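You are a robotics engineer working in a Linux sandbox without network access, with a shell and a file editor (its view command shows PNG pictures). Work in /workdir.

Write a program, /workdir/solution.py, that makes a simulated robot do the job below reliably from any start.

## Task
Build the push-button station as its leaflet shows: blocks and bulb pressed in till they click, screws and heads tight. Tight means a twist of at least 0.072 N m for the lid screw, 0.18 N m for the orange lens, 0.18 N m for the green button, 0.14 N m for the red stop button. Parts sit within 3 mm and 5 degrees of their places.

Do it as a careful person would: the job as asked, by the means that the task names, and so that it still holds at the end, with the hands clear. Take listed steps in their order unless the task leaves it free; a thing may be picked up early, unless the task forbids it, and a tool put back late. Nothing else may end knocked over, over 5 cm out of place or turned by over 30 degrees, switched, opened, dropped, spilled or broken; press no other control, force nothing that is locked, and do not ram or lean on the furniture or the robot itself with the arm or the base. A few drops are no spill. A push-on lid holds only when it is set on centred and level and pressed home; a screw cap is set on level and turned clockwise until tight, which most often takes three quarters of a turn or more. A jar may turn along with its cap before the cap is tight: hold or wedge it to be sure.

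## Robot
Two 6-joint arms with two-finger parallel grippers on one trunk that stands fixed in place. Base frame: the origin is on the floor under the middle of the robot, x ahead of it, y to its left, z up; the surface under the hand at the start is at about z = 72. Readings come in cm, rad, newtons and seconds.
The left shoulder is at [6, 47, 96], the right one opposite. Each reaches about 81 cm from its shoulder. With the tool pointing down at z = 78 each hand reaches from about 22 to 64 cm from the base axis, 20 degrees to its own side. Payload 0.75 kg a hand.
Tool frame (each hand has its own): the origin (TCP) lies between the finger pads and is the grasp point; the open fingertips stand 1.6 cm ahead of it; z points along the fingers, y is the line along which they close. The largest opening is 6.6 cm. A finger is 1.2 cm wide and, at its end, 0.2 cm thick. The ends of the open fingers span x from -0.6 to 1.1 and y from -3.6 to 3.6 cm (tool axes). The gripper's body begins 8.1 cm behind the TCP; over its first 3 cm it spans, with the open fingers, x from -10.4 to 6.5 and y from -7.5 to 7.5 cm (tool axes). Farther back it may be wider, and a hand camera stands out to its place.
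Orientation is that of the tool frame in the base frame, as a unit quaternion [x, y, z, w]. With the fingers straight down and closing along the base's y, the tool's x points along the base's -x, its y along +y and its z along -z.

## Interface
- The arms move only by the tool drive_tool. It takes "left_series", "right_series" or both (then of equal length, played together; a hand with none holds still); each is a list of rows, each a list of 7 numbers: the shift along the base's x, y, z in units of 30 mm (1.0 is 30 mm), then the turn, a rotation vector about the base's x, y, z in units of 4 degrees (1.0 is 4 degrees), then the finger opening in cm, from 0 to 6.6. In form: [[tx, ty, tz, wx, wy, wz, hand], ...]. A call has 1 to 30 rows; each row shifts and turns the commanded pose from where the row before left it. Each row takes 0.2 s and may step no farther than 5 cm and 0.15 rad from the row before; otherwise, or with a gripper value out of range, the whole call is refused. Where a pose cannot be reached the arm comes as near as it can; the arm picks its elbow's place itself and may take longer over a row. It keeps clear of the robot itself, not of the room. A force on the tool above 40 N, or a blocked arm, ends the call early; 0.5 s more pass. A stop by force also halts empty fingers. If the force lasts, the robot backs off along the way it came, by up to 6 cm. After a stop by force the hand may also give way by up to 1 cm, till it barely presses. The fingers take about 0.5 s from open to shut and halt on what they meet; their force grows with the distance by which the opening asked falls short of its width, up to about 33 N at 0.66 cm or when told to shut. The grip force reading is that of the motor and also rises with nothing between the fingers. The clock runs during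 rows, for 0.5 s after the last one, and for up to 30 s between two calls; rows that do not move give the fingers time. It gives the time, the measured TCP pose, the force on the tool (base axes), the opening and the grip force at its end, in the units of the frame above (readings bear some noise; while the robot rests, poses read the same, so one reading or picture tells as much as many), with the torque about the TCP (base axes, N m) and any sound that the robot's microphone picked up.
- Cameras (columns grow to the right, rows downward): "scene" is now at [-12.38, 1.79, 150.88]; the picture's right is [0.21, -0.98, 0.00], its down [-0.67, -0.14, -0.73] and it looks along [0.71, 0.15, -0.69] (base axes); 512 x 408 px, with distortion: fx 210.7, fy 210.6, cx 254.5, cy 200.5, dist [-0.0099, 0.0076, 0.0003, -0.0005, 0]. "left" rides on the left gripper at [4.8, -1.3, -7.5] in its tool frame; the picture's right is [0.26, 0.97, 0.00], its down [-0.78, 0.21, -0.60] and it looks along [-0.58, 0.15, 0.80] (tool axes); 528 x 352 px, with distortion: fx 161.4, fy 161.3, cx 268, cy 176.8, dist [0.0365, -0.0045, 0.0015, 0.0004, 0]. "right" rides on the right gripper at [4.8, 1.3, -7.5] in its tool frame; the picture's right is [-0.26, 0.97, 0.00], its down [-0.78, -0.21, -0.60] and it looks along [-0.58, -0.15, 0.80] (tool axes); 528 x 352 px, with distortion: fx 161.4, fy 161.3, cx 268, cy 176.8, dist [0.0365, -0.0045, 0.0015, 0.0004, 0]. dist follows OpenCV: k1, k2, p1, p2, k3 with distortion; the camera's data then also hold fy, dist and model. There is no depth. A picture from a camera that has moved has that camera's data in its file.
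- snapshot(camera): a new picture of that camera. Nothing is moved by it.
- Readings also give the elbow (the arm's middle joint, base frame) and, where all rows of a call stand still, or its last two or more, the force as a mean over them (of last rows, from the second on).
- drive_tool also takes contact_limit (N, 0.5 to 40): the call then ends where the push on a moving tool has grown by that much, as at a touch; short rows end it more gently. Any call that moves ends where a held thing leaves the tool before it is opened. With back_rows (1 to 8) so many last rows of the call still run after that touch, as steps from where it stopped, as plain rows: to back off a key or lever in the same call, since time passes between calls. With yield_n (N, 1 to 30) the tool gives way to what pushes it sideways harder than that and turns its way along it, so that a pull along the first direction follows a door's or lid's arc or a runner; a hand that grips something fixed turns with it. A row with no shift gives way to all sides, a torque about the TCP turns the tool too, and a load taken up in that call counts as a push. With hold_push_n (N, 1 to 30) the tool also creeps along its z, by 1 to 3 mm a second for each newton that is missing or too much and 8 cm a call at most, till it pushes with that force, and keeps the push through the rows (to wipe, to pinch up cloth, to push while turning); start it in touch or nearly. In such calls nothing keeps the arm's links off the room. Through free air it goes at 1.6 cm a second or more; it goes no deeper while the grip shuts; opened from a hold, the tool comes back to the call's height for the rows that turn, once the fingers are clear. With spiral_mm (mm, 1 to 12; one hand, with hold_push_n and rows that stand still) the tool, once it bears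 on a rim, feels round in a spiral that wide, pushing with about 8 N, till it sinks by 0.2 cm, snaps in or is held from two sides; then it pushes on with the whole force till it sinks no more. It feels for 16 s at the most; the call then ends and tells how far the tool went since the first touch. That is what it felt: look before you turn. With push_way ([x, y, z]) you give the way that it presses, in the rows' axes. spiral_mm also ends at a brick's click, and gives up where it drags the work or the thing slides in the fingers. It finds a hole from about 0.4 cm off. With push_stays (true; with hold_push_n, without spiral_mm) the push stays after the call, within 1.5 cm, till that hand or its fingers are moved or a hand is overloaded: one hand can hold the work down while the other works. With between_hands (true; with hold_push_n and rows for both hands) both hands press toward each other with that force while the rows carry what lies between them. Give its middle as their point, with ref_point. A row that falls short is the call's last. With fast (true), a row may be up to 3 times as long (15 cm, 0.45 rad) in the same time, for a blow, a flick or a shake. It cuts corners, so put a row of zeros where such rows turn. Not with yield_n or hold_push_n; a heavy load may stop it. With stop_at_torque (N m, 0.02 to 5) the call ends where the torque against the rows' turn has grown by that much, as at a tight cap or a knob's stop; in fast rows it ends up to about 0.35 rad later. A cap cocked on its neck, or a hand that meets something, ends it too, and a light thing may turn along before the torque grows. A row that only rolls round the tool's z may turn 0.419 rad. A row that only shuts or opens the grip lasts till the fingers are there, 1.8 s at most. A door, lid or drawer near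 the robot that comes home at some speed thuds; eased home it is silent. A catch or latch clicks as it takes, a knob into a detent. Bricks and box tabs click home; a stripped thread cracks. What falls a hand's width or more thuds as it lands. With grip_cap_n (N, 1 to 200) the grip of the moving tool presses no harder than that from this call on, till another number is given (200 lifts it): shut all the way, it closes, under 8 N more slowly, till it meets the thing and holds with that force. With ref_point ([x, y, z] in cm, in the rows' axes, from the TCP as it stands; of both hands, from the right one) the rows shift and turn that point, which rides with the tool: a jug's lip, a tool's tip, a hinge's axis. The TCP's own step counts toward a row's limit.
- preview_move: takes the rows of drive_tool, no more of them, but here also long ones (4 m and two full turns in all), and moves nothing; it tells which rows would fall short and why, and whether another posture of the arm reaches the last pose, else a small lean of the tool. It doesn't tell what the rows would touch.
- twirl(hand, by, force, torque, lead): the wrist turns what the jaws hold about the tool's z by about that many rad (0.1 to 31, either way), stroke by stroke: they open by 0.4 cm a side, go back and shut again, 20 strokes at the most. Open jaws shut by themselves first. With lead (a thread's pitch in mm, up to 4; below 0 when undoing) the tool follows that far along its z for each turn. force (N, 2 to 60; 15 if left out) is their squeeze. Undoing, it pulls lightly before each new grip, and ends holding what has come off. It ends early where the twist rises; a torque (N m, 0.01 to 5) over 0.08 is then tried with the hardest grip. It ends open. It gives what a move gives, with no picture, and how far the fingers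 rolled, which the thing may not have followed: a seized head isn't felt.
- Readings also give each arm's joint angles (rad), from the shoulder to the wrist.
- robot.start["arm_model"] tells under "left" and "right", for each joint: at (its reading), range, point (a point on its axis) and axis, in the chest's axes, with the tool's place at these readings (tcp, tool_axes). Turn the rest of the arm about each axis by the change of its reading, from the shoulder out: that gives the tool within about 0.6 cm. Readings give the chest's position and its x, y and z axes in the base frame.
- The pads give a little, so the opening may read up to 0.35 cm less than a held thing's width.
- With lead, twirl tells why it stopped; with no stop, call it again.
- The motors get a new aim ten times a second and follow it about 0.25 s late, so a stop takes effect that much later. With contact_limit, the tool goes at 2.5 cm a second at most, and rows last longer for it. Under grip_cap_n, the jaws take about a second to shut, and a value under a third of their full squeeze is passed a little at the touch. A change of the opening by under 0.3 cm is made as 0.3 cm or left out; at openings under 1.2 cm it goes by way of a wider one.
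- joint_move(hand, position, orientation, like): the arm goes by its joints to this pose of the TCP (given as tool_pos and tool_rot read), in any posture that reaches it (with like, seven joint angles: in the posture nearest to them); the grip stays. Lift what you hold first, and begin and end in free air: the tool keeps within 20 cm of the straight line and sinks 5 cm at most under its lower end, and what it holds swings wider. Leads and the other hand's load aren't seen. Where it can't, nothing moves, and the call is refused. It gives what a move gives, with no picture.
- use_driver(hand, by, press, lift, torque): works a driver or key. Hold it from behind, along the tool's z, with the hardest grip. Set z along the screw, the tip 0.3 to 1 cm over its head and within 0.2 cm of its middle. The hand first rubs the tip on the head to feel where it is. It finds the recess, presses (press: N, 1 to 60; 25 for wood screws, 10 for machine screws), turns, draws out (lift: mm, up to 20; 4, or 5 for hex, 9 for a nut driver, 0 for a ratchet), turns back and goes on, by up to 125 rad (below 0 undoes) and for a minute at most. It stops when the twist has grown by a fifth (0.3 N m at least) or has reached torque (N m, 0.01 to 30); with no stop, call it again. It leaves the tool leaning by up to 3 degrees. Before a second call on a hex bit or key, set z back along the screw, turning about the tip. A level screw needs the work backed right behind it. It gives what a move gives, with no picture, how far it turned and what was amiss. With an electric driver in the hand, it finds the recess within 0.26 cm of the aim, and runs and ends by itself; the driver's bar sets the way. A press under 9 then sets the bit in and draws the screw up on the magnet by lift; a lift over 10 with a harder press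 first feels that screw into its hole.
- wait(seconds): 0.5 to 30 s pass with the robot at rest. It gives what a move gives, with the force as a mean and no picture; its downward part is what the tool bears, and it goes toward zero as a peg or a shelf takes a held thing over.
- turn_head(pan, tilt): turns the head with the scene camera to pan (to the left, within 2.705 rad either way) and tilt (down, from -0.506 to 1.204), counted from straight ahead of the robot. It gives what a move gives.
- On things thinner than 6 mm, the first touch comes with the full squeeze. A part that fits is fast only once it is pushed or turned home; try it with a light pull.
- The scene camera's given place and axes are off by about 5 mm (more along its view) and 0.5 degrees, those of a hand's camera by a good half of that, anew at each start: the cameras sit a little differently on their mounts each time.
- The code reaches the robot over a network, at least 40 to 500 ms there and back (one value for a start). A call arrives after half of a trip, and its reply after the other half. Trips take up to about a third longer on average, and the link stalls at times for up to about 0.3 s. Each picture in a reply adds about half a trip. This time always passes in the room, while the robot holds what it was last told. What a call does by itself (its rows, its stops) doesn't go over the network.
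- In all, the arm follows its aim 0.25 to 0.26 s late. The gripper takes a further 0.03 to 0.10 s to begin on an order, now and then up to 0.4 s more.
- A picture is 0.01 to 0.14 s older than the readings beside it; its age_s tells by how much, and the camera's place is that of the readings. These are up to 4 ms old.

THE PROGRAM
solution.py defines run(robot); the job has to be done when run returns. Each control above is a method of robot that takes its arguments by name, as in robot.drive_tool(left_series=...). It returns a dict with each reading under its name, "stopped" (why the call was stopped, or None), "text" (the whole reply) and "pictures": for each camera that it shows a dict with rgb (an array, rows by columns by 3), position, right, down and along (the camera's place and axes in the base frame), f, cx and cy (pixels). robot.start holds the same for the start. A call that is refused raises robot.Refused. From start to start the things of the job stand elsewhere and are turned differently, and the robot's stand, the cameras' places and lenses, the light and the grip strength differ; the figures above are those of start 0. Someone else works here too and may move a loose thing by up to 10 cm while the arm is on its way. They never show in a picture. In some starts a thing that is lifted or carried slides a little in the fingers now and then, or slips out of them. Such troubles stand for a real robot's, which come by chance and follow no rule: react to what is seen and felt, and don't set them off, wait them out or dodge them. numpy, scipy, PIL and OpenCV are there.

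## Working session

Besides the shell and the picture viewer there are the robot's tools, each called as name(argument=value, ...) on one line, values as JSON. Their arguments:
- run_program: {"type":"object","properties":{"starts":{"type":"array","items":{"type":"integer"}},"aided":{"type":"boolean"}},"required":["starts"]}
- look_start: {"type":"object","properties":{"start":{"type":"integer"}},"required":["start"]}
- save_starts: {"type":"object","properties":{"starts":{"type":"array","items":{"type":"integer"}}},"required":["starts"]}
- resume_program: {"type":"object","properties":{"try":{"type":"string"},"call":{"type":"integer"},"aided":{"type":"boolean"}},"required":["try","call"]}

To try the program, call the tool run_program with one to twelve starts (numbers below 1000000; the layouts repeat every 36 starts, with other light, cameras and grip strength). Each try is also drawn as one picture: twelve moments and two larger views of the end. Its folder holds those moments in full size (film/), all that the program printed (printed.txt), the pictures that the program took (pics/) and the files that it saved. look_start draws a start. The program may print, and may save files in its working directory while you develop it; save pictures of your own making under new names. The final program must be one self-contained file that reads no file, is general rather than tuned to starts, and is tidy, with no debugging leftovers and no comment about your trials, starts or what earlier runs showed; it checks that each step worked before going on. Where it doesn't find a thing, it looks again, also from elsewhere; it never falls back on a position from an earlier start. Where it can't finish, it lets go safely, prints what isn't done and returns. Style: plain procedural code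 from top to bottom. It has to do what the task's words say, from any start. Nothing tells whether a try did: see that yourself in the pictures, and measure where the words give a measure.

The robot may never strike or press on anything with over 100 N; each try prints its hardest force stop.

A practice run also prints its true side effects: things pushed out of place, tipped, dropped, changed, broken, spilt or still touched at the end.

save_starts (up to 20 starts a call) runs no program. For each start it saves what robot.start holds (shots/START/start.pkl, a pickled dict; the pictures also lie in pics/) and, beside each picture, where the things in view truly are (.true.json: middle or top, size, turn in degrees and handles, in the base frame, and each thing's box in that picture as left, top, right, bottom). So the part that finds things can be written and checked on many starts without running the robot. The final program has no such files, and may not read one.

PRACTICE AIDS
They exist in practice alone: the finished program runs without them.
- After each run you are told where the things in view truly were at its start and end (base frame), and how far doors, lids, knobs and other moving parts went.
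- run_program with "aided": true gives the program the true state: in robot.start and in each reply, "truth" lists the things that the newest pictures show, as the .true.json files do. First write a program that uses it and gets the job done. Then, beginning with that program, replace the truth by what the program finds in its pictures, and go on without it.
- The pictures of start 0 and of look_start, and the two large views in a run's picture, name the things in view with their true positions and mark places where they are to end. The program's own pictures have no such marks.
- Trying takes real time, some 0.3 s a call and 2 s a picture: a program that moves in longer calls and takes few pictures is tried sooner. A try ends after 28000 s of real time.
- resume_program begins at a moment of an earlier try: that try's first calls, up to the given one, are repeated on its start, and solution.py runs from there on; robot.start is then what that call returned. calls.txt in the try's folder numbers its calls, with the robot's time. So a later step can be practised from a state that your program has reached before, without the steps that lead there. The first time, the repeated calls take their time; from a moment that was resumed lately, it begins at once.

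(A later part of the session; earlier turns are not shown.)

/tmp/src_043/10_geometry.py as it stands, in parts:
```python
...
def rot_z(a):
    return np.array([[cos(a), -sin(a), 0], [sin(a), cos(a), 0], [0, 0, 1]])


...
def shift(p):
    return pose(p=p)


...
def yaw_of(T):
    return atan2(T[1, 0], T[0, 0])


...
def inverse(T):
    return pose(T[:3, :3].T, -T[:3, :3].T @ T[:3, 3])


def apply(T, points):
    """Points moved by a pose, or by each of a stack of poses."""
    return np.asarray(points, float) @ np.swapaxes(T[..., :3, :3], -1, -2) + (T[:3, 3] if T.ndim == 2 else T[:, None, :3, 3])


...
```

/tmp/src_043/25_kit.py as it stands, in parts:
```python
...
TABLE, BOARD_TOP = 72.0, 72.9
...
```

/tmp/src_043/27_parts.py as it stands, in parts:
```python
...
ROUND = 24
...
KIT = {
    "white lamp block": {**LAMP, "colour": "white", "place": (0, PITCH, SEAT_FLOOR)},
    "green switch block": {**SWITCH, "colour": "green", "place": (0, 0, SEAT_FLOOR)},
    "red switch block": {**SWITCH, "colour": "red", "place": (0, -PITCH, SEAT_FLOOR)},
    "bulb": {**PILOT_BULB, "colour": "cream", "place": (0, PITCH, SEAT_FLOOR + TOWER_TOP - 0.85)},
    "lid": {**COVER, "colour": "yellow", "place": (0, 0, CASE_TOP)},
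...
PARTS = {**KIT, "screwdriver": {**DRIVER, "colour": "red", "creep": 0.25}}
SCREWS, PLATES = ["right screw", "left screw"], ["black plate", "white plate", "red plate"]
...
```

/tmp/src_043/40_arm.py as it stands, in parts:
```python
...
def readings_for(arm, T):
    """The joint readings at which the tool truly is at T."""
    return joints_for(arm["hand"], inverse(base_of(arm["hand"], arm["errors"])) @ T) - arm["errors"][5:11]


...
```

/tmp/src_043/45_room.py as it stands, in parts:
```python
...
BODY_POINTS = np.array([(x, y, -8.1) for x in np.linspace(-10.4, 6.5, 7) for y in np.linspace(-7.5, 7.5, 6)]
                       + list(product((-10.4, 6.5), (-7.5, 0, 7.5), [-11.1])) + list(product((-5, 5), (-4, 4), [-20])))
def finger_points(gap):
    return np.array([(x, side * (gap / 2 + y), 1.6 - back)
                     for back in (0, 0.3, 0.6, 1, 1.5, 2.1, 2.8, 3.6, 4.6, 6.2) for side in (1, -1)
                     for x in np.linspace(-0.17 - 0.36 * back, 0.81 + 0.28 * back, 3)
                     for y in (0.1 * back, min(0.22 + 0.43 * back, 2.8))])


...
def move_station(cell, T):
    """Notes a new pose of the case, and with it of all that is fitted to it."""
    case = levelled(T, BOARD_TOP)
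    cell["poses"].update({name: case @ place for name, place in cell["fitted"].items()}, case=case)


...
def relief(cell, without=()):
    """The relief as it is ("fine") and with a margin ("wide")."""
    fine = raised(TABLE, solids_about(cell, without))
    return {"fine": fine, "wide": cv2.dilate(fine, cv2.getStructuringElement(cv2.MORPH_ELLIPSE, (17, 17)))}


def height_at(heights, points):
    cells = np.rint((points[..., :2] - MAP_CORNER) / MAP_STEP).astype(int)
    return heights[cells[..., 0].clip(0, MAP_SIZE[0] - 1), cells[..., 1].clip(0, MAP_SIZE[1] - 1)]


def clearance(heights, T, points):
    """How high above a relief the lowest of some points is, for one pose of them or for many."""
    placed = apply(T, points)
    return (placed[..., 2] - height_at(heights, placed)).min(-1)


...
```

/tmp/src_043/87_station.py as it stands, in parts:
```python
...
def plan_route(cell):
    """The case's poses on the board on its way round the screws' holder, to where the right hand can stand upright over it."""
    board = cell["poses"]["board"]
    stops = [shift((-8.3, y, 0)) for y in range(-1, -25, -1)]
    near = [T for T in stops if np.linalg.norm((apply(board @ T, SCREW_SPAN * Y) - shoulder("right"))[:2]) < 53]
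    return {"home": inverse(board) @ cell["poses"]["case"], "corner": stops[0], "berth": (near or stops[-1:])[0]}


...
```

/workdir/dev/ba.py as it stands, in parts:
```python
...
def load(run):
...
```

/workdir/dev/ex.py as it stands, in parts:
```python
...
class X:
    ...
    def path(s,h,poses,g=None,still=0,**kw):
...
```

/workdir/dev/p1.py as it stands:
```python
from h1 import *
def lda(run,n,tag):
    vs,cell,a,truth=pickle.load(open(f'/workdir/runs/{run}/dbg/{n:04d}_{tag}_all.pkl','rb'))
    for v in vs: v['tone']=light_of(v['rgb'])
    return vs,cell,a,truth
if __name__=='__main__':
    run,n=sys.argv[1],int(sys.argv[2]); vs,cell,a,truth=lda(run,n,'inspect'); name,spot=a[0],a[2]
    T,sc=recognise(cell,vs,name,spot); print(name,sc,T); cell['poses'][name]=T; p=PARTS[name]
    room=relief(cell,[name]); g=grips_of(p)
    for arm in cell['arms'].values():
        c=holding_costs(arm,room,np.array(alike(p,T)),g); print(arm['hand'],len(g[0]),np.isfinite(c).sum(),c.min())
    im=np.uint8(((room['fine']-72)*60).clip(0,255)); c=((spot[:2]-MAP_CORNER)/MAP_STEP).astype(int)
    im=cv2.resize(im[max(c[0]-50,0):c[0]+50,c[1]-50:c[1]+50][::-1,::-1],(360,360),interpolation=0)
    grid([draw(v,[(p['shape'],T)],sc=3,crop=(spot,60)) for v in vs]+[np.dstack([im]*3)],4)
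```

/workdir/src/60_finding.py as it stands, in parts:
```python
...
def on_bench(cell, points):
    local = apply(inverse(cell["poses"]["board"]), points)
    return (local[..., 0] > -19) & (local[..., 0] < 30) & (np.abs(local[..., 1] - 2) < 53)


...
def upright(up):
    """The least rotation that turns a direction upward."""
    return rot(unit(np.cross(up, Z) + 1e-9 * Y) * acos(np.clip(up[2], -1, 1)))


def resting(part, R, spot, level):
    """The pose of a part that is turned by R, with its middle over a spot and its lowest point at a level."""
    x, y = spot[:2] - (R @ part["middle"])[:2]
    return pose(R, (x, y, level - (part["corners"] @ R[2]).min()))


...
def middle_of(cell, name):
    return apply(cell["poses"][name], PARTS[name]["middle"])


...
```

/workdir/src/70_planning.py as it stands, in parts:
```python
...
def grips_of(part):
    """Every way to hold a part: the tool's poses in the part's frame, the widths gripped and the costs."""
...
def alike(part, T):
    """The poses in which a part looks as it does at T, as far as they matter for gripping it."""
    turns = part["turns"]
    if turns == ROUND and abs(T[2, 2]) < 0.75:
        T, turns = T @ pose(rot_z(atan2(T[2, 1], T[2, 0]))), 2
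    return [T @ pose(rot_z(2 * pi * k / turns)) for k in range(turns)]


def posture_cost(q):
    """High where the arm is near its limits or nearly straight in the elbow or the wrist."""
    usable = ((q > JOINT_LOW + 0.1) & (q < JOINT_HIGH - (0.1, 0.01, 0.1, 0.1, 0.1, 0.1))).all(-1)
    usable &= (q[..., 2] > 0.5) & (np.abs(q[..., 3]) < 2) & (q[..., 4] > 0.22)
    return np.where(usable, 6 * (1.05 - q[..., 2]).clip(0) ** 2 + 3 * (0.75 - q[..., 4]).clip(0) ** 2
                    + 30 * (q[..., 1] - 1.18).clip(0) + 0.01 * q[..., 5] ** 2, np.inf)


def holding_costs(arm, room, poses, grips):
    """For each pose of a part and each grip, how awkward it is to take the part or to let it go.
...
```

run_program(starts=[37,39,42,43,44,45,46,47,49,50,51,53])

```text
start 37: the program ran to its end; ended at 3085 s after 1593 calls; force stops 0; side effects: none; picture: runs/043_start37/film.png
truly, at the start (base frame, cm): station lid middle [33.8, -5.0, 74.8], turned -90.0 degrees; white legend plate middle [53.7, 28.5, 73.3], turned -169.0 degrees; black legend plate middle [30.7, 21.3, 73.3], turned 160.0 degrees; red legend plate middle [42.4, 36.7, 72.4], turned -80.0 degrees; white lamp block middle [31.5, 10.6, 73.8], turned 9.0 degrees; green switch block middle [56.1, -3.7, 73.8], turned -89.0 degrees; red switch block middle [60.7, 13.4, 72.9], turned 4.0 degrees; pilot bulb middle [36.4, 21.8, 73.5], turned 48.0 degrees; lid screw middle [42.3, -21.8, 74.9], turned -90.0 degrees; lid screw middle [42.3, -26.2, 74.9], turned -90.0 degrees; orange lens middle [33.4, -17.1, 74.2], turned -105.0 degrees; green button middle [24.9, -34.8, 73.8], turned 138.0 degrees; red stop button middle [29.3, -23.5, 74.3], turned 25.0 degrees; station case middle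 [45.3, -5.0, 74.8], turned -90.0 degrees; button kit board middle [41.3, -5.0, 73.6], turned -90.0 degrees; red screwdriver middle [50.3, -29.5, 74.4], turned 90.0 degrees
truly, at the end (base frame, cm): station lid middle [45.6, -5.0, 78.3], turned -90.0 degrees; white legend plate middle [44.9, -0.3, 79.7], turned -91.0 degrees; black legend plate middle [44.9, -4.9, 79.7], turned -90.0 degrees; red legend plate middle [44.9, -9.6, 79.7], turned -90.0 degrees; lid screw middle [45.6, -12.8, 77.7], turned -99.0 degrees; lid screw middle [45.7, 2.8, 77.7], turned -69.0 degrees; orange lens middle [45.6, -0.4, 80.8], turned -122.0 degrees; green button middle [45.6, -5.0, 80.4], turned 124.0 degrees; red stop button middle [45.6, -9.6, 81.0], turned 41.0 degrees; red screwdriver middle [50.2, -29.5, 74.4], turned 90.0 degrees
Setback: the right hand has met something on its way down

start 39: the program ran to its end; ended at 2714 s after 1596 calls; force stops 0; side effects: none; picture: runs/043_start39/film.png
truly, at the start (base frame, cm): station lid middle [34.1, 10.1, 74.8], turned -64.0 degrees; white legend plate middle [48.8, 44.6, 72.4], turned -4.0 degrees; black legend plate middle [47.6, 29.0, 73.3], turned -90.0 degrees; red legend plate middle [47.6, 35.5, 73.3], turned -90.0 degrees; white lamp block middle [36.2, 24.6, 73.8], turned -65.0 degrees; green switch block middle [58.8, 10.0, 73.8], turned 33.0 degrees; red switch block middle [59.8, 16.7, 73.8], turned 81.0 degrees; pilot bulb middle [46.4, 19.4, 73.5], turned 88.0 degrees; lid screw middle [47.3, -11.8, 74.9], turned -90.0 degrees; lid screw middle [47.3, -16.2, 74.9], turned -90.0 degrees; orange lens middle [33.1, -20.5, 74.2], turned -170.0 degrees; green button middle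 [29.1, -6.8, 73.5], turned -95.0 degrees; red stop button middle [30.5, -14.3, 74.3], turned 127.0 degrees; station case middle [50.3, 5.0, 74.8], turned -90.0 degrees; button kit board middle [46.3, 5.0, 73.6], turned -90.0 degrees; red screwdriver middle [55.3, -19.5, 74.4], turned 90.0 degrees
truly, at the end (base frame, cm): station lid middle [50.4, 4.2, 78.3], turned -92.0 degrees; white legend plate middle [49.9, 8.8, 79.7], turned -93.0 degrees; black legend plate middle [49.7, 4.2, 79.7], turned -90.0 degrees; red legend plate middle [49.6, -0.3, 79.7], turned -93.0 degrees; lid screw middle [50.6, 12.0, 77.7], turned -26.0 degrees; orange lens middle [50.6, 8.8, 80.8], turned 165.0 degrees; green button middle [50.4, 4.2, 80.4], turned -101.0 degrees; red stop button middle [50.3, -0.4, 81.0], turned 118.0 degrees; red screwdriver middle [55.0, -20.2, 74.4], turned 90.0 degrees
Setback: the lid does not sit in its place

start 42: the program ran to its end; ended at 2769 s after 1583 calls; force stops 0; side effects: none; picture: runs/043_start42/film.png
truly, at the start (base frame, cm): station lid middle [34.2, 8.2, 74.8], turned 104.0 degrees; white legend plate middle [58.2, 35.7, 73.4], turned -179.0 degrees; black legend plate middle [33.6, 21.9, 73.3], turned 130.0 degrees; red legend plate middle [46.3, 38.3, 72.9], turned 88.0 degrees; white lamp block middle [30.0, -11.0, 73.8], turned 126.0 degrees; green switch block middle [58.6, 14.0, 73.8], turned 77.0 degrees; red switch block middle [61.2, 9.6, 73.8], turned -8.0 degrees; pilot bulb middle [31.0, -5.6, 73.5], turned -25.0 degrees; orange lens middle [40.4, -15.4, 74.2], turned -74.0 degrees; green button middle [30.9, -26.9, 73.8], turned 63.0 degrees; red stop button middle [31.9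, -18.2, 74.3], turned -168.0 degrees; button kit board middle [46.3, 0.0, 73.6], turned -90.0 degrees; station case middle [50.3, 0.0, 74.8], turned -90.0 degrees; red screwdriver middle [55.3, -24.5, 74.4], turned 90.0 degrees
truly, at the end (base frame, cm): station lid middle [49.5, 0.2, 78.3], turned -89.0 degrees; white legend plate middle [48.7, 4.8, 79.7], turned -89.0 degrees; black legend plate middle [48.7, 0.2, 79.7], turned -89.0 degrees; red legend plate middle [48.9, -4.4, 79.7], turned -88.0 degrees; lid screw middle [49.6, -7.6, 77.7], turned -104.0 degrees; lid screw middle [49.3, 8.0, 77.7], turned -89.0 degrees; orange lens middle [49.4, 4.8, 80.8], turned -78.0 degrees; green button middle [49.5, 0.2, 80.4], turned 36.0 degrees; red stop button middle [49.6, -4.4, 81.0], turned -176.0 degrees; red screwdriver middle [55.1, -24.7, 74.4], turned 90.0 degrees

start 43: the program ran to its end; ended at 2543 s after 1436 calls; force stops 0; side effects: none; picture: runs/043_start43/film.png
truly, at the start (base frame, cm): station lid middle [33.0, 7.3, 74.8], turned 83.0 degrees; white legend plate middle [53.8, 39.0, 73.3], turned 160.0 degrees; black legend plate middle [42.6, 29.0, 73.3], turned -90.0 degrees; red legend plate middle [42.6, 35.5, 73.3], turned -90.0 degrees; white lamp block middle [43.3, 22.5, 74.5], turned -90.0 degrees; green switch block middle [55.7, 1.7, 73.8], turned 165.0 degrees; red switch block middle [58.0, 11.3, 73.8], turned 0.0 degrees; pilot bulb middle [31.0, 31.1, 73.5], turned -8.0 degrees; lid screw middle [42.3, -11.8, 74.9], turned -90.0 degrees; lid screw middle [42.3, -16.2, 74.9], turned -90.0 degrees; orange lens middle [38.7, -33.4, 73.8], turned -96.0 degrees; green button middle [30.1, -29.6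, 73.8], turned 162.0 degrees; red stop button middle [26.5, -17.6, 74.3], turned -2.0 degrees; button kit board middle [41.3, 5.0, 73.6], turned -90.0 degrees; station case middle [45.3, 5.0, 74.8], turned -90.0 degrees; red screwdriver middle [50.3, -19.5, 74.4], turned 90.0 degrees
truly, at the end (base frame, cm): station lid middle [44.7, 4.1, 78.3], turned -93.0 degrees; white legend plate middle [44.2, 8.7, 79.7], turned -94.0 degrees; black legend plate middle [44.0, 4.1, 79.7], turned -92.0 degrees; red legend plate middle [43.7, -0.5, 79.7], turned -94.0 degrees; lid screw middle [45.0, 11.8, 77.7], turned -44.0 degrees; orange lens middle [44.9, 8.7, 80.8], turned -159.0 degrees; green button middle [44.7, 4.1, 80.4], turned 161.0 degrees; red stop button middle [44.4, -0.5, 81.0], turned -8.0 degrees; red screwdriver middle [50.0, -20.0, 74.4], turned 90.0 degrees

start 44: the program ran to its end; ended at 1282 s after 604 calls; force stops 0; side effects: none; picture: runs/043_start44/film.png
truly, at the start (base frame, cm): station lid middle [33.8, 5.0, 74.8], turned -90.0 degrees; white legend plate middle [49.6, 41.8, 73.3], turned 98.0 degrees; black legend plate middle [30.0, 23.5, 73.3], turned -87.0 degrees; red legend plate middle [42.6, 35.5, 73.3], turned -90.0 degrees; white lamp block middle [30.4, 35.4, 73.8], turned 24.0 degrees; green switch block middle [57.6, 22.5, 73.8], turned -1.0 degrees; red switch block middle [59.1, 13.0, 73.4], turned 10.0 degrees; pilot bulb middle [36.5, 43.2, 72.6], turned 91.0 degrees; lid screw middle [42.3, -11.8, 74.9], turned -90.0 degrees; lid screw middle [42.3, -16.2, 74.9], turned -90.0 degrees; orange lens middle [30.6, -18.5, 74.2], turned 149.0 degrees; green button middle [34.2, -8.5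, 73.8], turned 113.0 degrees; red stop button middle [27.1, -24.5, 74.3], turned 75.0 degrees; red screwdriver middle [50.3, -19.5, 74.4], turned 90.0 degrees; button kit board middle [41.3, 5.0, 73.6], turned -90.0 degrees; station case middle [45.3, 5.0, 74.8], turned -90.0 degrees
truly, at the end (base frame, cm): station lid middle [33.8, 5.0, 74.8], turned -90.0 degrees; white legend plate middle [49.6, 41.8, 73.3], turned 98.0 degrees; black legend plate middle [30.0, 23.5, 73.3], turned -88.0 degrees; red legend plate middle [42.6, 35.5, 73.3], turned -90.0 degrees; white lamp block middle [45.3, 9.6, 75.7], turned 89.0 degrees; green switch block middle [45.2, 5.0, 75.9], turned 90.0 degrees; red switch block middle [45.2, 0.4, 75.9], turned 90.0 degrees; pilot bulb middle [36.5, 43.2, 72.6], turned 91.0 degrees; lid screw middle [42.3, -11.8, 74.9], turned -90.0 degrees; lid screw middle [42.3, -16.2, 74.9], turned -90.0 degrees; orange lens middle [30.6, -18.5, 74.2], turned 149.0 degrees; green button middle [34.2, -8.5, 73.8], turned 113.0 degrees; red stop button middle [27.1, -24.5, 74.3], turned 75.0 degrees; red screwdriver middle [50.3, -19.5, 74.4], turned 90.0 degrees
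Setback: the red switch block did not click
Setback: there is no way to take the bulb to its place
Setback: there is no way to take the bulb to its place
Setback: there is no way to take the bulb to its place
Setback: there is no way to take the bulb to its place
Setback: there is no way to take the bulb to its place
Setback: there is no way to take the bulb to its place
Not done: fit the bulb
Not done: fit the lid
Not done: clear the case's way
Not done: pull the case near
Not done: slide the case to the right
Not done: set the right screw in
Not done: set the left screw in
Not done: turn the right screw in
Not done: turn the left screw in
Not done: tighten the screws
Not done: put the screwdriver back
Not done: fit the black plate
Not done: fit the white plate
Not done: fit the red plate
Not done: screw the green button on tight
Not done: screw the orange lens on tight
Not done: screw the red stop button on tight
Not done: slide the case to the middle
Not done: push the case back

start 45: the program ran to its end; ended at 4469 s after 2043 calls; force stops 0; side effects: none; picture: runs/043_start45/film.png
truly, at the start (base frame, cm): station lid middle [33.4, 1.3, 74.8], turned -85.0 degrees; white legend plate middle [45.5, 43.1, 73.1], turned -166.0 degrees; black legend plate middle [27.8, 28.2, 73.3], turned -12.0 degrees; red legend plate middle [42.6, 35.5, 73.3], turned -90.0 degrees; white lamp block middle [34.1, 15.8, 73.8], turned -73.0 degrees; green switch block middle [59.8, 34.4, 73.3], turned 0.0 degrees; red switch block middle [56.5, 14.6, 73.8], turned 4.0 degrees; pilot bulb middle [26.5, 1.7, 73.5], turned 20.0 degrees; lid screw middle [42.3, -11.8, 74.9], turned -90.0 degrees; lid screw middle [42.3, -16.2, 74.9], turned -90.0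 degrees; orange lens middle [25.9, -9.7, 74.2], turned 83.0 degrees; green button middle [26.4, -19.1, 73.8], turned -26.0 degrees; red stop button middle [33.8, -12.0, 74.3], turned -90.0 degrees; station case middle [45.3, 5.0, 74.8], turned -90.0 degrees; button kit board middle [41.3, 5.0, 73.6], turned -90.0 degrees; red screwdriver middle [50.3, -19.5, 74.4], turned 90.0 degrees
truly, at the end (base frame, cm): station lid middle [45.1, 4.2, 78.3], turned -90.0 degrees; white legend plate middle [44.4, 8.9, 79.7], turned -90.0 degrees; black legend plate middle [44.4, 4.2, 79.7], turned -89.0 degrees; red legend plate middle [44.4, -0.4, 79.7], turned -91.0 degrees; lid screw middle [45.0, 12.0, 77.7], turned -105.0 degrees; orange lens middle [45.1, 8.8, 80.8], turned 136.0 degrees; green button middle [45.1, 4.2, 80.4], turned 10.0 degrees; red stop button middle [45.1, -0.4, 81.0], turned -102.0 degrees; red screwdriver middle [50.0, -20.2, 74.4], turned 90.0 degrees
Setback: the right arm stopped: stopped in row 3 (right hand): the held thing left the tool; the commanded pose is now the measured one
Setback: the case is not where it was

start 46: the program ran to its end; ended at 1923 s after 924 calls; force stops 0; side effects: none; picture: runs/043_start46/film.png
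truly, at the start (base frame, cm): station lid middle [33.8, -5.0, 74.8], turned -90.0 degrees; white legend plate middle [44.2, 37.5, 72.4], turned -13.0 degrees; black legend plate middle [31.5, 24.1, 73.3], turned -19.0 degrees; red legend plate middle [52.9, 33.7, 72.4], turned -101.0 degrees; white lamp block middle [34.7, 9.3, 73.8], turned -83.0 degrees; green switch block middle [59.5, 13.8, 72.9], turned 87.0 degrees; red switch block middle [54.1, 16.7, 73.8], turned -55.0 degrees; pilot bulb middle [27.5, -6.6, 73.5], turned -33.0 degrees; lid screw middle [42.3, -21.8, 74.9], turned -90.0 degrees; lid screw middle [42.3, -26.2, 74.9], turned -90.0 degrees; orange lens middle [27.0, -13.4, 74.2], turned -86.0 degrees; green button middle [25.4, -38.7, 73.8], turned -125.0 degrees; red stop button middle [33.1, -18.0, 74.3], turned 84.0 degrees; button kit board middle [41.3, -5.0, 73.6], turned -90.0 degrees; station case middle [45.3, -5.0, 74.8], turned -90.0 degrees; red screwdriver middle [50.3, -29.5, 74.4], turned 90.0 degrees
truly, at the end (base frame, cm): station lid middle [33.8, -5.0, 74.8], turned -90.0 degrees; white legend plate middle [44.2, 37.5, 72.4], turned -13.0 degrees; black legend plate middle [31.5, 24.1, 73.3], turned -19.0 degrees; red legend plate middle [52.9, 33.7, 72.4], turned -101.0 degrees; white lamp block middle [45.2, -0.1, 75.7], turned 89.0 degrees; green switch block middle [45.1, -4.7, 75.9], turned 88.0 degrees; red switch block middle [45.0, -9.3, 75.9], turned 88.0 degrees; pilot bulb middle [23.9, 2.8, 72.6], turned 165.0 degrees; lid screw middle [42.3, -21.8, 74.9], turned -90.0 degrees; lid screw middle [42.3, -26.2, 74.9], turned -90.0 degrees; orange lens middle [27.0, -13.4, 74.2], turned -86.0 degrees;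 green button middle [25.4, -38.7, 73.8], turned -125.0 degrees; red stop button middle [33.1, -18.0, 74.3], turned 83.0 degrees; red screwdriver middle [50.3, -29.5, 74.4], turned 90.0 degrees
Setback: the bulb is not where it was
Setback: there is no way to take the bulb to its place
Setback: there is no way to take the bulb to its place
Setback: there is no way to take the bulb to its place
Setback: there is no way to take the bulb to its place
Setback: there is no way to take the bulb to its place
Not done: fit the bulb
Not done: fit the lid
Not done: clear the case's way
Not done: pull the case near
Not done: slide the case to the right
Not done: set the right screw in
Not done: set the left screw in
Not done: turn the right screw in
Not done: turn the left screw in
Not done: tighten the screws
Not done: put the screwdriver back
Not done: fit the black plate
Not done: fit the white plate
Not done: fit the red plate
Not done: screw the green button on tight
Not done: screw the orange lens on tight
Not done: screw the red stop button on tight
Not done: slide the case to the middle
Not done: push the case back

start 47: the program ran to its end; ended at 3425 s after 1637 calls; force stops 0; side effects: none; picture: runs/043_start47/film.png
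truly, at the start (base frame, cm): station lid middle [38.8, 0.0, 74.8], turned -90.0 degrees; white legend plate middle [57.6, 38.2, 73.2], turned -149.0 degrees; black legend plate middle [31.8, 9.6, 73.3], turned -118.0 degrees; red legend plate middle [51.2, 40.4, 72.4], turned 27.0 degrees; white lamp block middle [37.2, 34.4, 73.8], turned 18.0 degrees; green switch block middle [66.0, 26.4, 72.9], turned -108.0 degrees; red switch block middle [59.0, 15.1, 73.8], turned 11.0 degrees; pilot bulb middle [41.4, 36.0, 73.5], turned -40.0 degrees; lid screw middle [47.3, -16.8, 74.9], turned -90.0 degrees; lid screw middle [47.3, -21.2, 74.9], turned -90.0 degrees; orange lens middle [46.4, -38.7, 73.8], turned -58.0 degrees; green button middle [32.9, -21.3, 73.8], turned -34.0 degrees; red stop button middle [30.1, 1.4, 74.3], turned -56.0 degrees; button kit board middle [46.3, 0.0, 73.6], turned -90.0 degrees; station case middle [50.3, 0.0, 74.8], turned -90.0 degrees
truly, at the end (base frame, cm): station lid middle [50.3, -0.3, 78.3], turned -91.0 degrees; white legend plate middle [49.7, 4.4, 79.7], turned -91.0 degrees; black legend plate middle [49.6, -0.2, 79.7], turned -91.0 degrees; red legend plate middle [49.5, -4.8, 79.7], turned -92.0 degrees; lid screw middle [50.2, -8.1, 77.7], turned -105.0 degrees; lid screw middle [50.5, 7.5, 77.7], turned -79.0 degrees; orange lens middle [50.4, 4.3, 80.8], turned 80.0 degrees; green button middle [50.3, -0.3, 80.4], turned -51.0 degrees; red stop button middle [50.2, -4.9, 81.0], turned -69.0 degrees; red screwdriver middle [55.2, -25.0, 74.4], turned 90.0 degrees
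Setback: the bulb has slid in the fingers

start 49: the program ran to its end; ended at 2826 s after 1508 calls; force stops 0; side effects: none; picture: runs/043_start49/film.png
truly, at the start (base frame, cm): station lid middle [36.2, 5.2, 74.8], turned -55.0 degrees; white legend plate middle [45.3, 44.5, 72.9], turned 53.0 degrees; black legend plate middle [47.6, 29.0, 73.3], turned -90.0 degrees; red legend plate middle [56.5, 46.8, 72.4], turned -62.0 degrees; white lamp block middle [48.3, 22.5, 74.5], turned -90.0 degrees; green switch block middle [64.2, 28.1, 73.4], turned 0.0 degrees; red switch block middle [64.9, 15.3, 73.3], turned -23.0 degrees; pilot bulb middle [36.5, 19.9, 73.5], turned -45.0 degrees; lid screw middle [47.3, -11.8, 74.9], turned -90.0 degrees; lid screw middle [47.3, -16.2, 74.9], turned -90.0 degrees; orange lens middle [33.1, -21.1, 74.2], turned -82.0 degrees; green button middle [37.6, -10.3, 73.8], turned -33.0 degrees; red stop button middle [33.9, -30.8, 74.3], turned -67.0 degrees; button kit board middle [46.3, 5.0, 73.6], turned -90.0 degrees; station case middle [50.3, 5.0, 74.8], turned -90.0 degrees; red screwdriver middle [55.3, -19.5, 74.4], turned 90.0 degrees
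truly, at the end (base frame, cm): station lid middle [50.2, 4.2, 78.3], turned -92.0 degrees; white legend plate middle [49.7, 8.8, 79.7], turned -92.0 degrees; black legend plate middle [49.5, 4.2, 79.7], turned -90.0 degrees; red legend plate middle [49.3, -0.3, 79.7], turned -93.0 degrees; lid screw middle [50.4, 12.0, 77.7], turned -101.0 degrees; orange lens middle [50.3, 8.8, 80.8], turned -137.0 degrees; green button middle [50.2, 4.2, 80.4], turned -70.0 degrees; red stop button middle [50.0, -0.4, 81.0], turned -46.0 degrees; red screwdriver middle [55.3, -20.3, 74.4], turned 90.0 degrees
Setback: the orange lens has slid in the fingers

start 50: the program ran to its end; ended at 3190 s after 1599 calls; force stops 0; side effects: none; picture: runs/043_start50/film.png
truly, at the start (base frame, cm): station lid middle [36.2, -2.9, 74.8], turned -72.0 degrees; white legend plate middle [59.5, 34.5, 72.9], turned -57.0 degrees; black legend plate middle [47.6, 19.0, 73.3], turned -90.0 degrees; red legend plate middle [47.6, 25.5, 73.3], turned -90.0 degrees; white lamp block middle [31.6, 13.6, 73.8], turned 178.0 degrees; green switch block middle [63.7, 26.5, 73.6], turned 9.0 degrees; red switch block middle [61.9, 8.4, 73.8], turned 26.0 degrees; pilot bulb middle [44.7, 31.4, 73.5], turned 1.0 degrees; lid screw middle [47.3, -21.8, 74.9], turned -90.0 degrees; lid screw middle [47.3, -26.2, 74.9], turned -90.0 degrees; orange lens middle [35.2, -36.8, 74.2], turned 38.0 degrees; green button middle [46.9, -41.4, 73.8], turned 85.0 degrees; red stop button middle [32.8, -23.5, 74.3], turned -94.0 degrees; red screwdriver middle [55.3, -29.5, 74.4], turned 90.0 degrees; button kit board middle [46.3, -5.0, 73.6], turned -90.0 degrees; station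 case middle [50.3, -5.0, 74.8], turned -90.0 degrees
truly, at the end (base frame, cm): station lid middle [51.0, -5.7, 78.3], turned -92.0 degrees; white legend plate middle [50.5, -1.1, 79.7], turned -92.0 degrees; black legend plate middle [50.3, -5.7, 79.7], turned -91.0 degrees; red legend plate middle [50.1, -10.2, 79.7], turned -93.0 degrees; lid screw middle [50.7, -13.5, 77.7], turned -87.0 degrees; lid screw middle [51.3, 2.1, 77.7], turned -92.0 degrees; orange lens middle [51.2, -1.1, 80.8], turned -175.0 degrees; green button middle [51.0, -5.7, 80.4], turned 88.0 degrees; red stop button middle [50.8, -10.3, 81.0], turned -106.0 degrees; red screwdriver middle [55.7, -29.7, 74.4], turned 91.0 degrees
Setback: the orange lens has slid in the fingers

start 51: the program ran to its end; ended at 3042 s after 1708 calls; force stops 0; side effects: none; picture: runs/043_start51/film.png
truly, at the start (base frame, cm): station lid middle [37.6, 6.8, 74.8], turned -110.0 degrees; white legend plate middle [55.6, 35.0, 73.3], turned -90.0 degrees; black legend plate middle [40.4, 43.4, 73.0], turned 5.0 degrees; red legend plate middle [47.6, 35.5, 73.3], turned -90.0 degrees; white lamp block middle [34.3, 27.8, 73.8], turned 76.0 degrees; green switch block middle [60.1, 12.1, 73.8], turned 165.0 degrees; red switch block middle [59.4, 21.4, 73.8], turned 85.0 degrees; pilot bulb middle [40.3, 18.8, 73.5], turned -45.0 degrees; lid screw middle [47.3, -11.8, 74.9], turned -90.0 degrees; lid screw middle [47.3, -16.2, 74.9], turned -90.0 degrees; orange lens middle [32.6, -5.7, 74.2], turned 70.0 degrees; green button middle [39.9, -6.0, 73.8], turned 151.0 degrees; red stop button middle [32.5, -19.1, 74.3], turned -16.0 degrees; button kit board middle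 [46.3, 5.0, 73.6], turned -90.0 degrees; red screwdriver middle [55.3, -19.5, 74.4], turned 90.0 degrees; station case middle [50.3, 5.0, 74.8], turned -90.0 degrees
truly, at the end (base frame, cm): station lid middle [49.8, 4.1, 78.3], turned -92.0 degrees; white legend plate middle [49.3, 8.7, 79.7], turned -91.0 degrees; black legend plate middle [49.1, 4.2, 79.7], turned -92.0 degrees; red legend plate middle [49.0, -0.4, 79.7], turned -93.0 degrees; lid screw middle [50.0, 11.9, 77.7], turned -90.0 degrees; orange lens middle [49.9, 8.7, 80.8], turned 40.0 degrees; green button middle [49.8, 4.1, 80.4], turned 137.0 degrees; red stop button middle [49.7, -0.5, 81.0], turned -26.0 degrees; red screwdriver middle [55.2, -20.3, 74.4], turned 91.0 degrees
Setback: the red switch block did not click

start 53: the program ran to its end; ended at 1171 s after 576 calls; force stops 0; side effects: none; picture: runs/043_start53/film.png
truly, at the start (base frame, cm): station lid middle [33.8, -5.0, 74.8], turned -90.0 degrees; white legend plate middle [40.8, 36.0, 72.4], turned -14.0 degrees; black legend plate middle [29.4, 7.7, 73.3], turned -61.0 degrees; red legend plate middle [55.6, 36.4, 72.4], turned -17.0 degrees; white lamp block middle [26.1, 2.3, 73.8], turned -87.0 degrees; green switch block middle [56.3, 15.3, 73.8], turned 18.0 degrees; red switch block middle [59.1, 5.2, 73.5], turned 0.0 degrees; pilot bulb middle [46.1, 8.6, 73.5], turned -45.0 degrees; lid screw middle [42.3, -21.8, 74.9], turned -90.0 degrees; lid screw middle [42.3, -26.2, 74.9], turned -90.0 degrees; orange lens middle [27.1, -39.1, 74.2], turned 180.0 degrees; green button middle [25.2, -19.5, 73.8], turned 171.0 degrees; red stop button middle [27.3, -31.6, 74.3], turned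 133.0 degrees; station case middle [45.3, -5.0, 74.8], turned -90.0 degrees; button kit board middle [41.3, -5.0, 73.6], turned -90.0 degrees; red screwdriver middle [50.3, -29.5, 74.4], turned 90.0 degrees
truly, at the end (base frame, cm): station lid middle [33.8, -5.0, 74.8], turned -90.0 degrees; white legend plate middle [40.8, 36.0, 72.4], turned -14.0 degrees; black legend plate middle [29.4, 7.7, 73.3], turned -61.0 degrees; red legend plate middle [55.6, 36.4, 72.4], turned -17.0 degrees; green switch block middle [45.3, -5.0, 75.9], turned 90.0 degrees; red switch block middle [62.1, 0.6, 72.9], turned 74.0 degrees; lid screw middle [42.3, -21.8, 74.9], turned -90.0 degrees; lid screw middle [42.3, -26.2, 74.9], turned -90.0 degrees; orange lens middle [27.1, -39.1, 74.2], turned 180.0 degrees; green button middle [25.2, -19.5, 73.8], turned 171.0 degrees; red stop button middle [27.3, -31.6, 74.3], turned 133.0 degrees; red screwdriver middle [50.3, -29.5, 74.4], turned 90.0 degrees
Setback: the red switch block is not where it was
Setback: there is no way to take the red switch block to its place
Setback: there is no way to take the red switch block to its place
Setback: there is no way to take the red switch block to its place
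Setback: there is no way to take the red switch block to its place
Setback: there is no way to take the red switch block to its place
Not done: fit the red switch block
Not done: fit the bulb
Not done: fit the lid
Not done: clear the case's way
Not done: pull the case near
Not done: slide the case to the right
Not done: set the right screw in
Not done: set the left screw in
Not done: turn the right screw in
Not done: turn the left screw in
Not done: tighten the screws
Not done: put the screwdriver back
Not done: fit the black plate
Not done: fit the white plate
Not done: fit the red plate
Not done: screw the green button on tight
Not done: screw the orange lens on tight
Not done: screw the red stop button on tight
Not done: slide the case to the middle
Not done: push the case back
```

```bash
cd /workdir; ls runs | tail -14; wc -l solution.py; diff -r src /tmp/src_043 && echo same; ls runs/043_start44 runs/043_start44/pics | tail -12; cat dev/q1.py; cat dev/q5.py; ls shots | head -50 | tr '\n' ' '; df -h /workdir | tail -1
```

```text
041_start4
042_start16
043_start37
043_start39
043_start42
043_start43
043_start44
043_start45
043_start46
043_start47
043_start49
043_start50
043_start51
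043_start53
2180 solution.py
same
645_right.json
645_right.png
647_right.json
647_right.png
649_right.json
649_right.png
653_left.json
653_left.png
655_left.json
655_left.png
657_left.json
657_left.png
from base import *
import re
seen=set()
for run in sorted(glob.glob('/workdir/runs/0[2-4]*_start*'))[::-1]:
    st=int(run.split('start')[-1])
    if not os.path.exists(run+'/trace.txt'): continue
    for l in open(run+'/trace.txt'):
        m=re.match(r'\[(\d+) \d+s\] CHECKPOINT fit the (.*) cpu',l)
        if not m or (st,m[2]) in seen: continue
        f=f'{run}/ck/{m[1]}.pkl'
        if not os.path.exists(f): continue
        cell=pickle.load(open(f,'rb')); name=m[2]
        if name not in cell['poses'] or name not in PARTS: continue
        for a in cell['arms'].values(): a['shunned']=[]
        cell.setdefault('lanes',[])
        seen.add((st,name)); part=PARTS[name]
        try: c=plan(cell,name,[cell['poses']['case']@shift(part['place'])@shift((1.4 if name in SCREWS else .5*part['proud'])*Z)])['cost']
        except Setback: c=99
        except Exception as e: continue
        print(os.path.basename(run),name,'%.2f'%c,flush=True)
from p1 import *
import re
for run in sorted(glob.glob('/workdir/runs/0[2-4]*_start*'))[::-1]:
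    if not os.path.exists(run+'/trace.txt'): continue
    for l in open(run+'/trace.txt'):
        m=re.match(r'\[(\d+) \d+s\] PLAN (.*(block|bulb)) (left|right)',l)
        if not m: continue
        try: vs,cell,a,truth=lda(os.path.basename(run),int(m[1]),'inspect'); _,T=ld(os.path.basename(run),int(m[1]),'inspect')
        except Exception: continue
        name=m[2]
        if a[0]!=name: continue
        for arm in cell['arms'].values(): arm['shunned']=[]
        cell['poses'][name]=T; p=PARTS[name]; cell.setdefault('lanes',[])
        try: c=plan(cell,name,[cell['poses']['case']@shift(p['place'])@shift(.5*p['proud']*Z)])['cost']
        except Setback: c=99
        print(os.path.basename(run),m[1],name,'%.2f'%c,flush=True)
0 1 10 11 12 13 14 15 16 17 18 19 2 20 21 22 23 24 25 26 27 28 29 3 30 31 32 33 34 35 36 37 38 39 4 5 6 7 8 9 /dev/vda        252G   13G   69G  16% /
```

View /workdir/runs/043_start53/film.png

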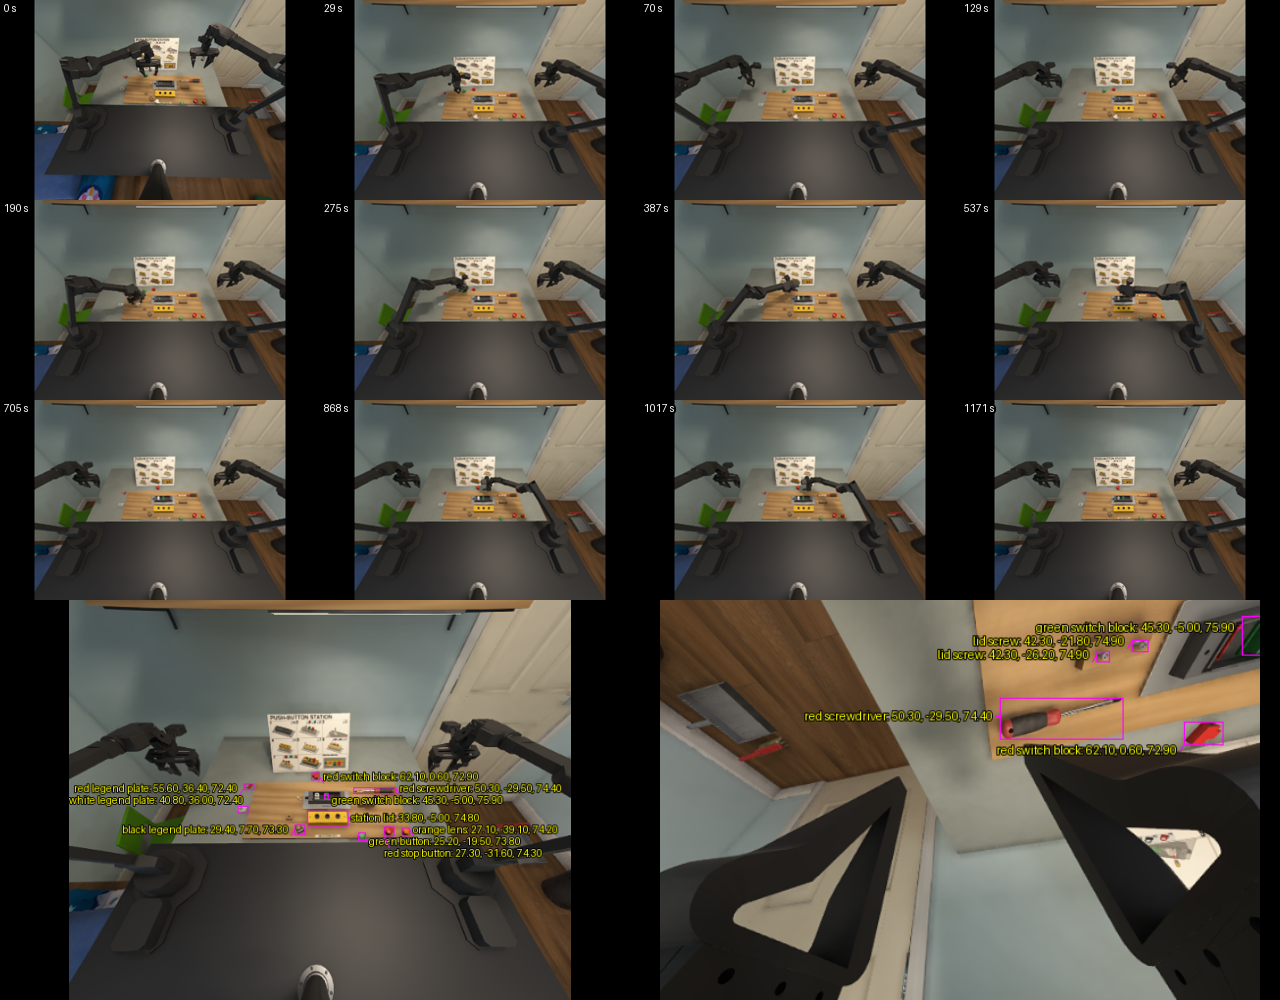

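```bash
cd /workdir/dev; cat > mc.py <<'EOF'
"cells of each layout, from earlier checkpoints"
from base import *
def cells():
    if os.path.exists('/tmp/cells.pkl'): return pickle.load(open('/tmp/cells.pkl','rb'))
    out={}
    for run in sorted(glob.glob('/workdir/runs/0[1-4]*_start*')):
        st=int(run.split('start')[-1])%36
        fs=sorted(glob.glob(run+'/dbg/*_inspect_all.pkl'))
        if not fs or int(os.path.basename(fs[0])[:4])>130: continue
        cell=pickle.load(open(fs[0],'rb'))[1]
        if 'leaflet' in cell['poses'] and len(cell['poses'])>=len(out.get(st,{'poses':[]})['poses']):
            for a in cell['arms'].values(): a['shunned']=[]
            cell['lanes']=[]; out[st]=cell
    pickle.dump(out,open('/tmp/cells.pkl','wb')); return out
if __name__=='__main__':
    C=cells(); print(sorted(C)); 
    for st in sorted(C): c=C[st]; print(st,len(c['poses']),c['poses']['board'][:2,3].round(1),(inverse(c['poses']['board'])@c['poses']['leaflet'])[:2,3].round(1),round(np.degrees(yaw_of(c['poses']['leaflet']))))
EOF
python mc.py; python - <<'EOF'
import json,glob
print(glob.glob('/workdir/shots/8/*'),glob.glob('/workdir/shots/8/pics/*'))
EOF
```

```text
[0, 2, 3, 4, 5, 6, 9, 11, 12, 15, 16, 17, 18, 19, 21, 22, 23, 24, 25, 26, 27, 28, 29, 30, 31, 33, 34, 35]
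0 17 [46.4  0.1] [25.1  1.2] 5
2 17 [41.2  4.7] [24.4 14.2] -12
3 17 [46.4  5.1] [23.3  3. ] 10
4 17 [45.5 -0. ] [23.1  3.7] -4
5 17 [45.9 -4.9] [25.5 -7.1] -16
6 16 [46.  -0.5] [23.8  0.6] 8
9 17 [41.5  4.9] [23.8 -3.7] 7
11 17 [46.4 -0.1] [19.7 -0.4] 2
12 17 [51.5 -5.1] [ 24.5 -13.2] 9
15 16 [46.4  4.6] [21.9 10.9] 7
16 17 [41.6 -0. ] [21.3 -5.5] -4
17 17 [41.2 -5.5] [24.7  8. ] 1
18 17 [41.1 -5.1] [21.4 -5. ] 0
19 17 [46.1 -5. ] [24.   5.9] -2
21 17 [40.8 -5.3] [23.9 -4.7] 4
22 17 [45.9  0. ] [24.   0.3] 6
23 17 [41.8 -0.4] [22.8 -7.9] -4
24 17 [41.6 -4.2] [24.7 -6.7] 1
25 17 [46.  -0.3] [24.8  4. ] -13
26 17 [41.   4.8] [22.7  3.3] -1
27 17 [40.9 -5.6] [23.6  5.9] -8
28 17 [46.2 -0.1] [24.2 10.2] 12
29 17 [41.2 -5.2] [24.8 11.7] -6
30 17 [40.7 -4.9] [22.4 -6.2] -11
31 17 [40.7 -4.5] [21.3 -1.6] -4
33 17 [41.  -5.1] [23.4 -7.1] -7
34 16 [45.9  9.5] [25.  -5.3] -6
35 17 [41.  -0.1] [25.1  5.6] -7
['/workdir/shots/8/start.pkl', '/workdir/shots/8/pics'] ['/workdir/shots/8/pics/000_scene.png', '/workdir/shots/8/pics/000_left.json', '/workdir/shots/8/pics/000_left.png', '/workdir/shots/8/pics/000_scene.json', '/workdir/shots/8/pics/000_scene.true.json', '/workdir/shots/8/pics/000_right.true.json', '/workdir/shots/8/pics/000_right.png', '/workdir/shots/8/pics/000_left.true.json', '/workdir/shots/8/pics/000_right.json']
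```

```bash
cd /workdir/dev; cat > mc2.py <<'EOF'
"share of moved parts with no first grip"
from mc import *
import copy,collections
G={n:grips_of(p) for n,p in PARTS.items()}
def moved_cases(N,names,seed=0):
    rng=np.random.default_rng(seed); C=cells()
    for st in sorted(C):
        for name in names:
            cell=copy.deepcopy(C[st]); p=PARTS[name]
            if name not in cell['poses']: continue
            order=list(KIT); k=order.index(name) if name in KIT else 7
            for n in order[:k]:
                cell['fitted'][n]=shift(PARTS[n]['place'])
            if k>4: move_station(cell,cell['poses']['board']@plan_route(cell)['berth'])
            else: move_station(cell,cell['poses']['case'])
            T0=cell['poses'][name]; mid=middle_of(cell,name); room=relief(cell,[name]); up=p['rests'][(p['rests']@T0[2,:3]).argmax()] if p['turns']!=ROUND else p['rests'][np.abs(p['rests'][:,2]-T0[2,2]).argmin()]
            if p['turns']==2: up=p['rests'][np.abs(p['rests']@T0[2,:3]).argmax()]
            n=0
            for _ in range(50*N):
                a=rng.uniform(0,2*pi); spot=mid+rng.uniform(3,10)*np.array([cos(a),sin(a),0])
                R=rot_z(rng.uniform(0,2*pi))@upright(up) if name not in('lid','screwdriver') else rot_z(rng.uniform(-.45,.45))@T0[:3,:3]
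                T=resting(p,R,spot,BOARD_TOP); h=height_at(room['fine'],apply(T,p['shape']['edges'][:,:3]))
                if np.ptp(h)>0.15 or h.max()>BOARD_TOP+.15: continue
                T[2,3]+=h.max()-BOARD_TOP; cell['poses'][name]=T
                yield st,name,cell,room,T
                n+=1
                if n==N: break
if __name__=='__main__':
    names=[n for n in PARTS if n not in SCREWS] if len(sys.argv)<3 else sys.argv[2].split(',')
    tot=collections.Counter(); bad=collections.defaultdict(list); off=collections.Counter()
    for st,name,cell,room,T in moved_cases(int(sys.argv[1]),names):
        p=PARTS[name]; tot[name]+=1
        c=min((holding_costs(a,room,np.array(alike(p,T)),G[name])+G[name][2]).min() for a in cell['arms'].values())
        off[name]+=not on_bench(cell,apply(T,p['middle']))
        if not np.isfinite(c): bad[name].append((st,*apply(T,p['middle']).round(1).tolist(),round(np.degrees(atan2(T[1,2],T[0,2])))))
    for n in tot: print(n,len(bad[n]),'/',tot[n],'offbench',off[n],bad[n][:7])
EOF
time python mc2.py 12
```

```text
white lamp block 0 / 336 offbench 34 []
green switch block 39 / 336 offbench 0 [(0, 67.6, 7.3, 72.9, -116), (0, 67.7, 0.8, 72.9, -177), (0, 65.3, 1.2, 72.9, 172), (0, 68.3, -4.7, 72.9, -105), (0, 67.2, 1.4, 72.9, 109), (0, 67.4, 3.1, 72.9, -62), (0, 65.5, 1.4, 72.9, -139)]
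red switch block 8 / 336 offbench 0 [(3, 66.2, 10.5, 72.9, -163), (6, 66.4, 5.5, 72.9, -54), (6, 65.1, 1.2, 72.9, 10), (12, 76.5, 24.2, 72.9, 156), (17, 63.0, 3.9, 72.9, 90), (19, 66.0, 5.4, 72.9, -77), (19, 58.2, 3.9, 73.8, 6)]
bulb 31 / 336 offbench 21 [(2, 37.2, 24.6, 73.5, -55), (5, 57.5, 2.7, 73.5, -139), (6, 36.8, -2.4, 73.5, -167), (6, 22.9, -7.9, 72.6, 56), (9, 29.1, -5.6, 73.5, -27), (9, 22.0, 2.4, 72.6, -143), (9, 23.7, -6.3, 72.6, -118)]
lid 0 / 336 offbench 5 []
black plate 4 / 336 offbench 36 [(18, 21.8, 9.2, 72.4, 158), (23, 21.9, 29.1, 72.4, -28), (26, 22.1, 7.1, 72.4, 47), (33, 21.8, 6.0, 72.4, -18)]
white plate 8 / 312 offbench 0 [(29, 59.2, 1.3, 74.2, 147), (29, 61.8, -4.6, 74.2, 136), (29, 56.4, 2.4, 75.2, 12), (29, 60.2, -1.3, 74.2, -96), (29, 61.2, 5.3, 74.2, 11), (29, 60.1, 4.4, 74.2, 17), (29, 59.2, 1.1, 74.2, -144)]
red plate 0 / 336 offbench 0 []
green button 0 / 336 offbench 88 []
orange lens 0 / 336 offbench 87 []
red stop button 0 / 327 offbench 140 []
screwdriver 8 / 324 offbench 0 [(0, 64.9, -21.5, 73.3, -90), (11, 65.2, -26.3, 73.3, -80), (11, 50.6, -16.5, 74.2, -80), (12, 61.5, -22.9, 74.2, -77), (12, 65.7, -30.2, 74.2, -88), (15, 56.6, -10.8, 74.2, -69), (15, 57.1, -10.0, 74.2, -71)]
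real	0m41.541s
user	0m39.047s
sys	0m2.363s
```

```bash
cd /workdir/dev; cat > mc3.py <<'EOF'
from mc2 import *
def why(cell,name,T,room=None):
    p=PARTS[name]; room=room or relief(cell,[name]); tools,widths,gc=G[name]
    for arm in cell['arms'].values():
        P=np.array(alike(p,T)); TT=(P[:,None]@tools[None]).reshape(-1,4,4); W=np.tile(widths,len(P))
        ok=(TT[:,2,2]<-0.25)&(np.abs(TT[:,2,1])<.6); TT,W=TT[ok],W[ok]
        q=readings_for(arm,TT); pc=posture_cost(q); ok=np.isfinite(pc); print(arm['hand'],len(TT),ok.sum())
        rows=[]
        for t,w,qq in zip(TT[ok],W[ok],q[ok]):
            pts=apply(t,BODY_POINTS); k=(pts[:,2]-height_at(room['wide'],pts)).argmin()
            rows.append((np.degrees(np.arccos(-t[2,2])),w,clearance(room['fine'],t,np.vstack([finger_points(w+.1),finger_points(w+.6)])),clearance(room['wide'],t,BODY_POINTS),clearance(room['fine'],t,BODY_POINTS),qq[2],*pts[k]))
        for r in sorted(rows,key=lambda r:-min(r[2]*4,r[3]+1.5))[:6]: print('  ',np.round(r,2))
if __name__=='__main__':
    cell=cells()[17]; name='red switch block'; p=PARTS[name]; print(cell['poses']['leaflet'][:3,3],cell['poses']['board'][:3,3])
    for yaw in (74,164):
      for f in (0,180):
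        T=resting(p,rot_z(radians(yaw+f))@upright(Y),np.array([62.1,0.1,0]),72); print('yaw',yaw+f); why(cell,name,T)
EOF
python mc3.py; cd ../runs/043_start53/pics; ls | tail -12
```

```text
[66.026  2.2   72.034] [41.193 -5.496 72.903]
yaw 74
left 1118 6
   [50.    4.24  0.32 -2.15 -2.15  0.87 48.12  3.05 74.21]
   [50.    4.24  0.32 -2.15 -2.15  0.87 48.12  3.05 74.21]
   [50.    4.24 -0.03 -5.17 -3.91  0.9  46.08  5.14 70.73]
   [50.    4.24 -0.03 -5.17 -3.91  0.9  46.08  5.14 70.73]
   [50.    4.24  0.05 -5.31 -5.31  0.88 46.19  5.01 70.59]
   [50.    4.24  0.05 -5.31 -5.31  0.88 46.19  5.01 70.59]
right 1118 0
yaw 254
left 1118 0
right 1118 0
yaw 164
left 1118 0
right 1118 0
yaw 344
left 1118 0
right 1118 0
617_right.json
617_right.png
619_right.json
619_right.png
622_right.json
622_right.png
626_right.json
626_right.png
628_right.json
628_right.png
630_right.json
630_right.png
```

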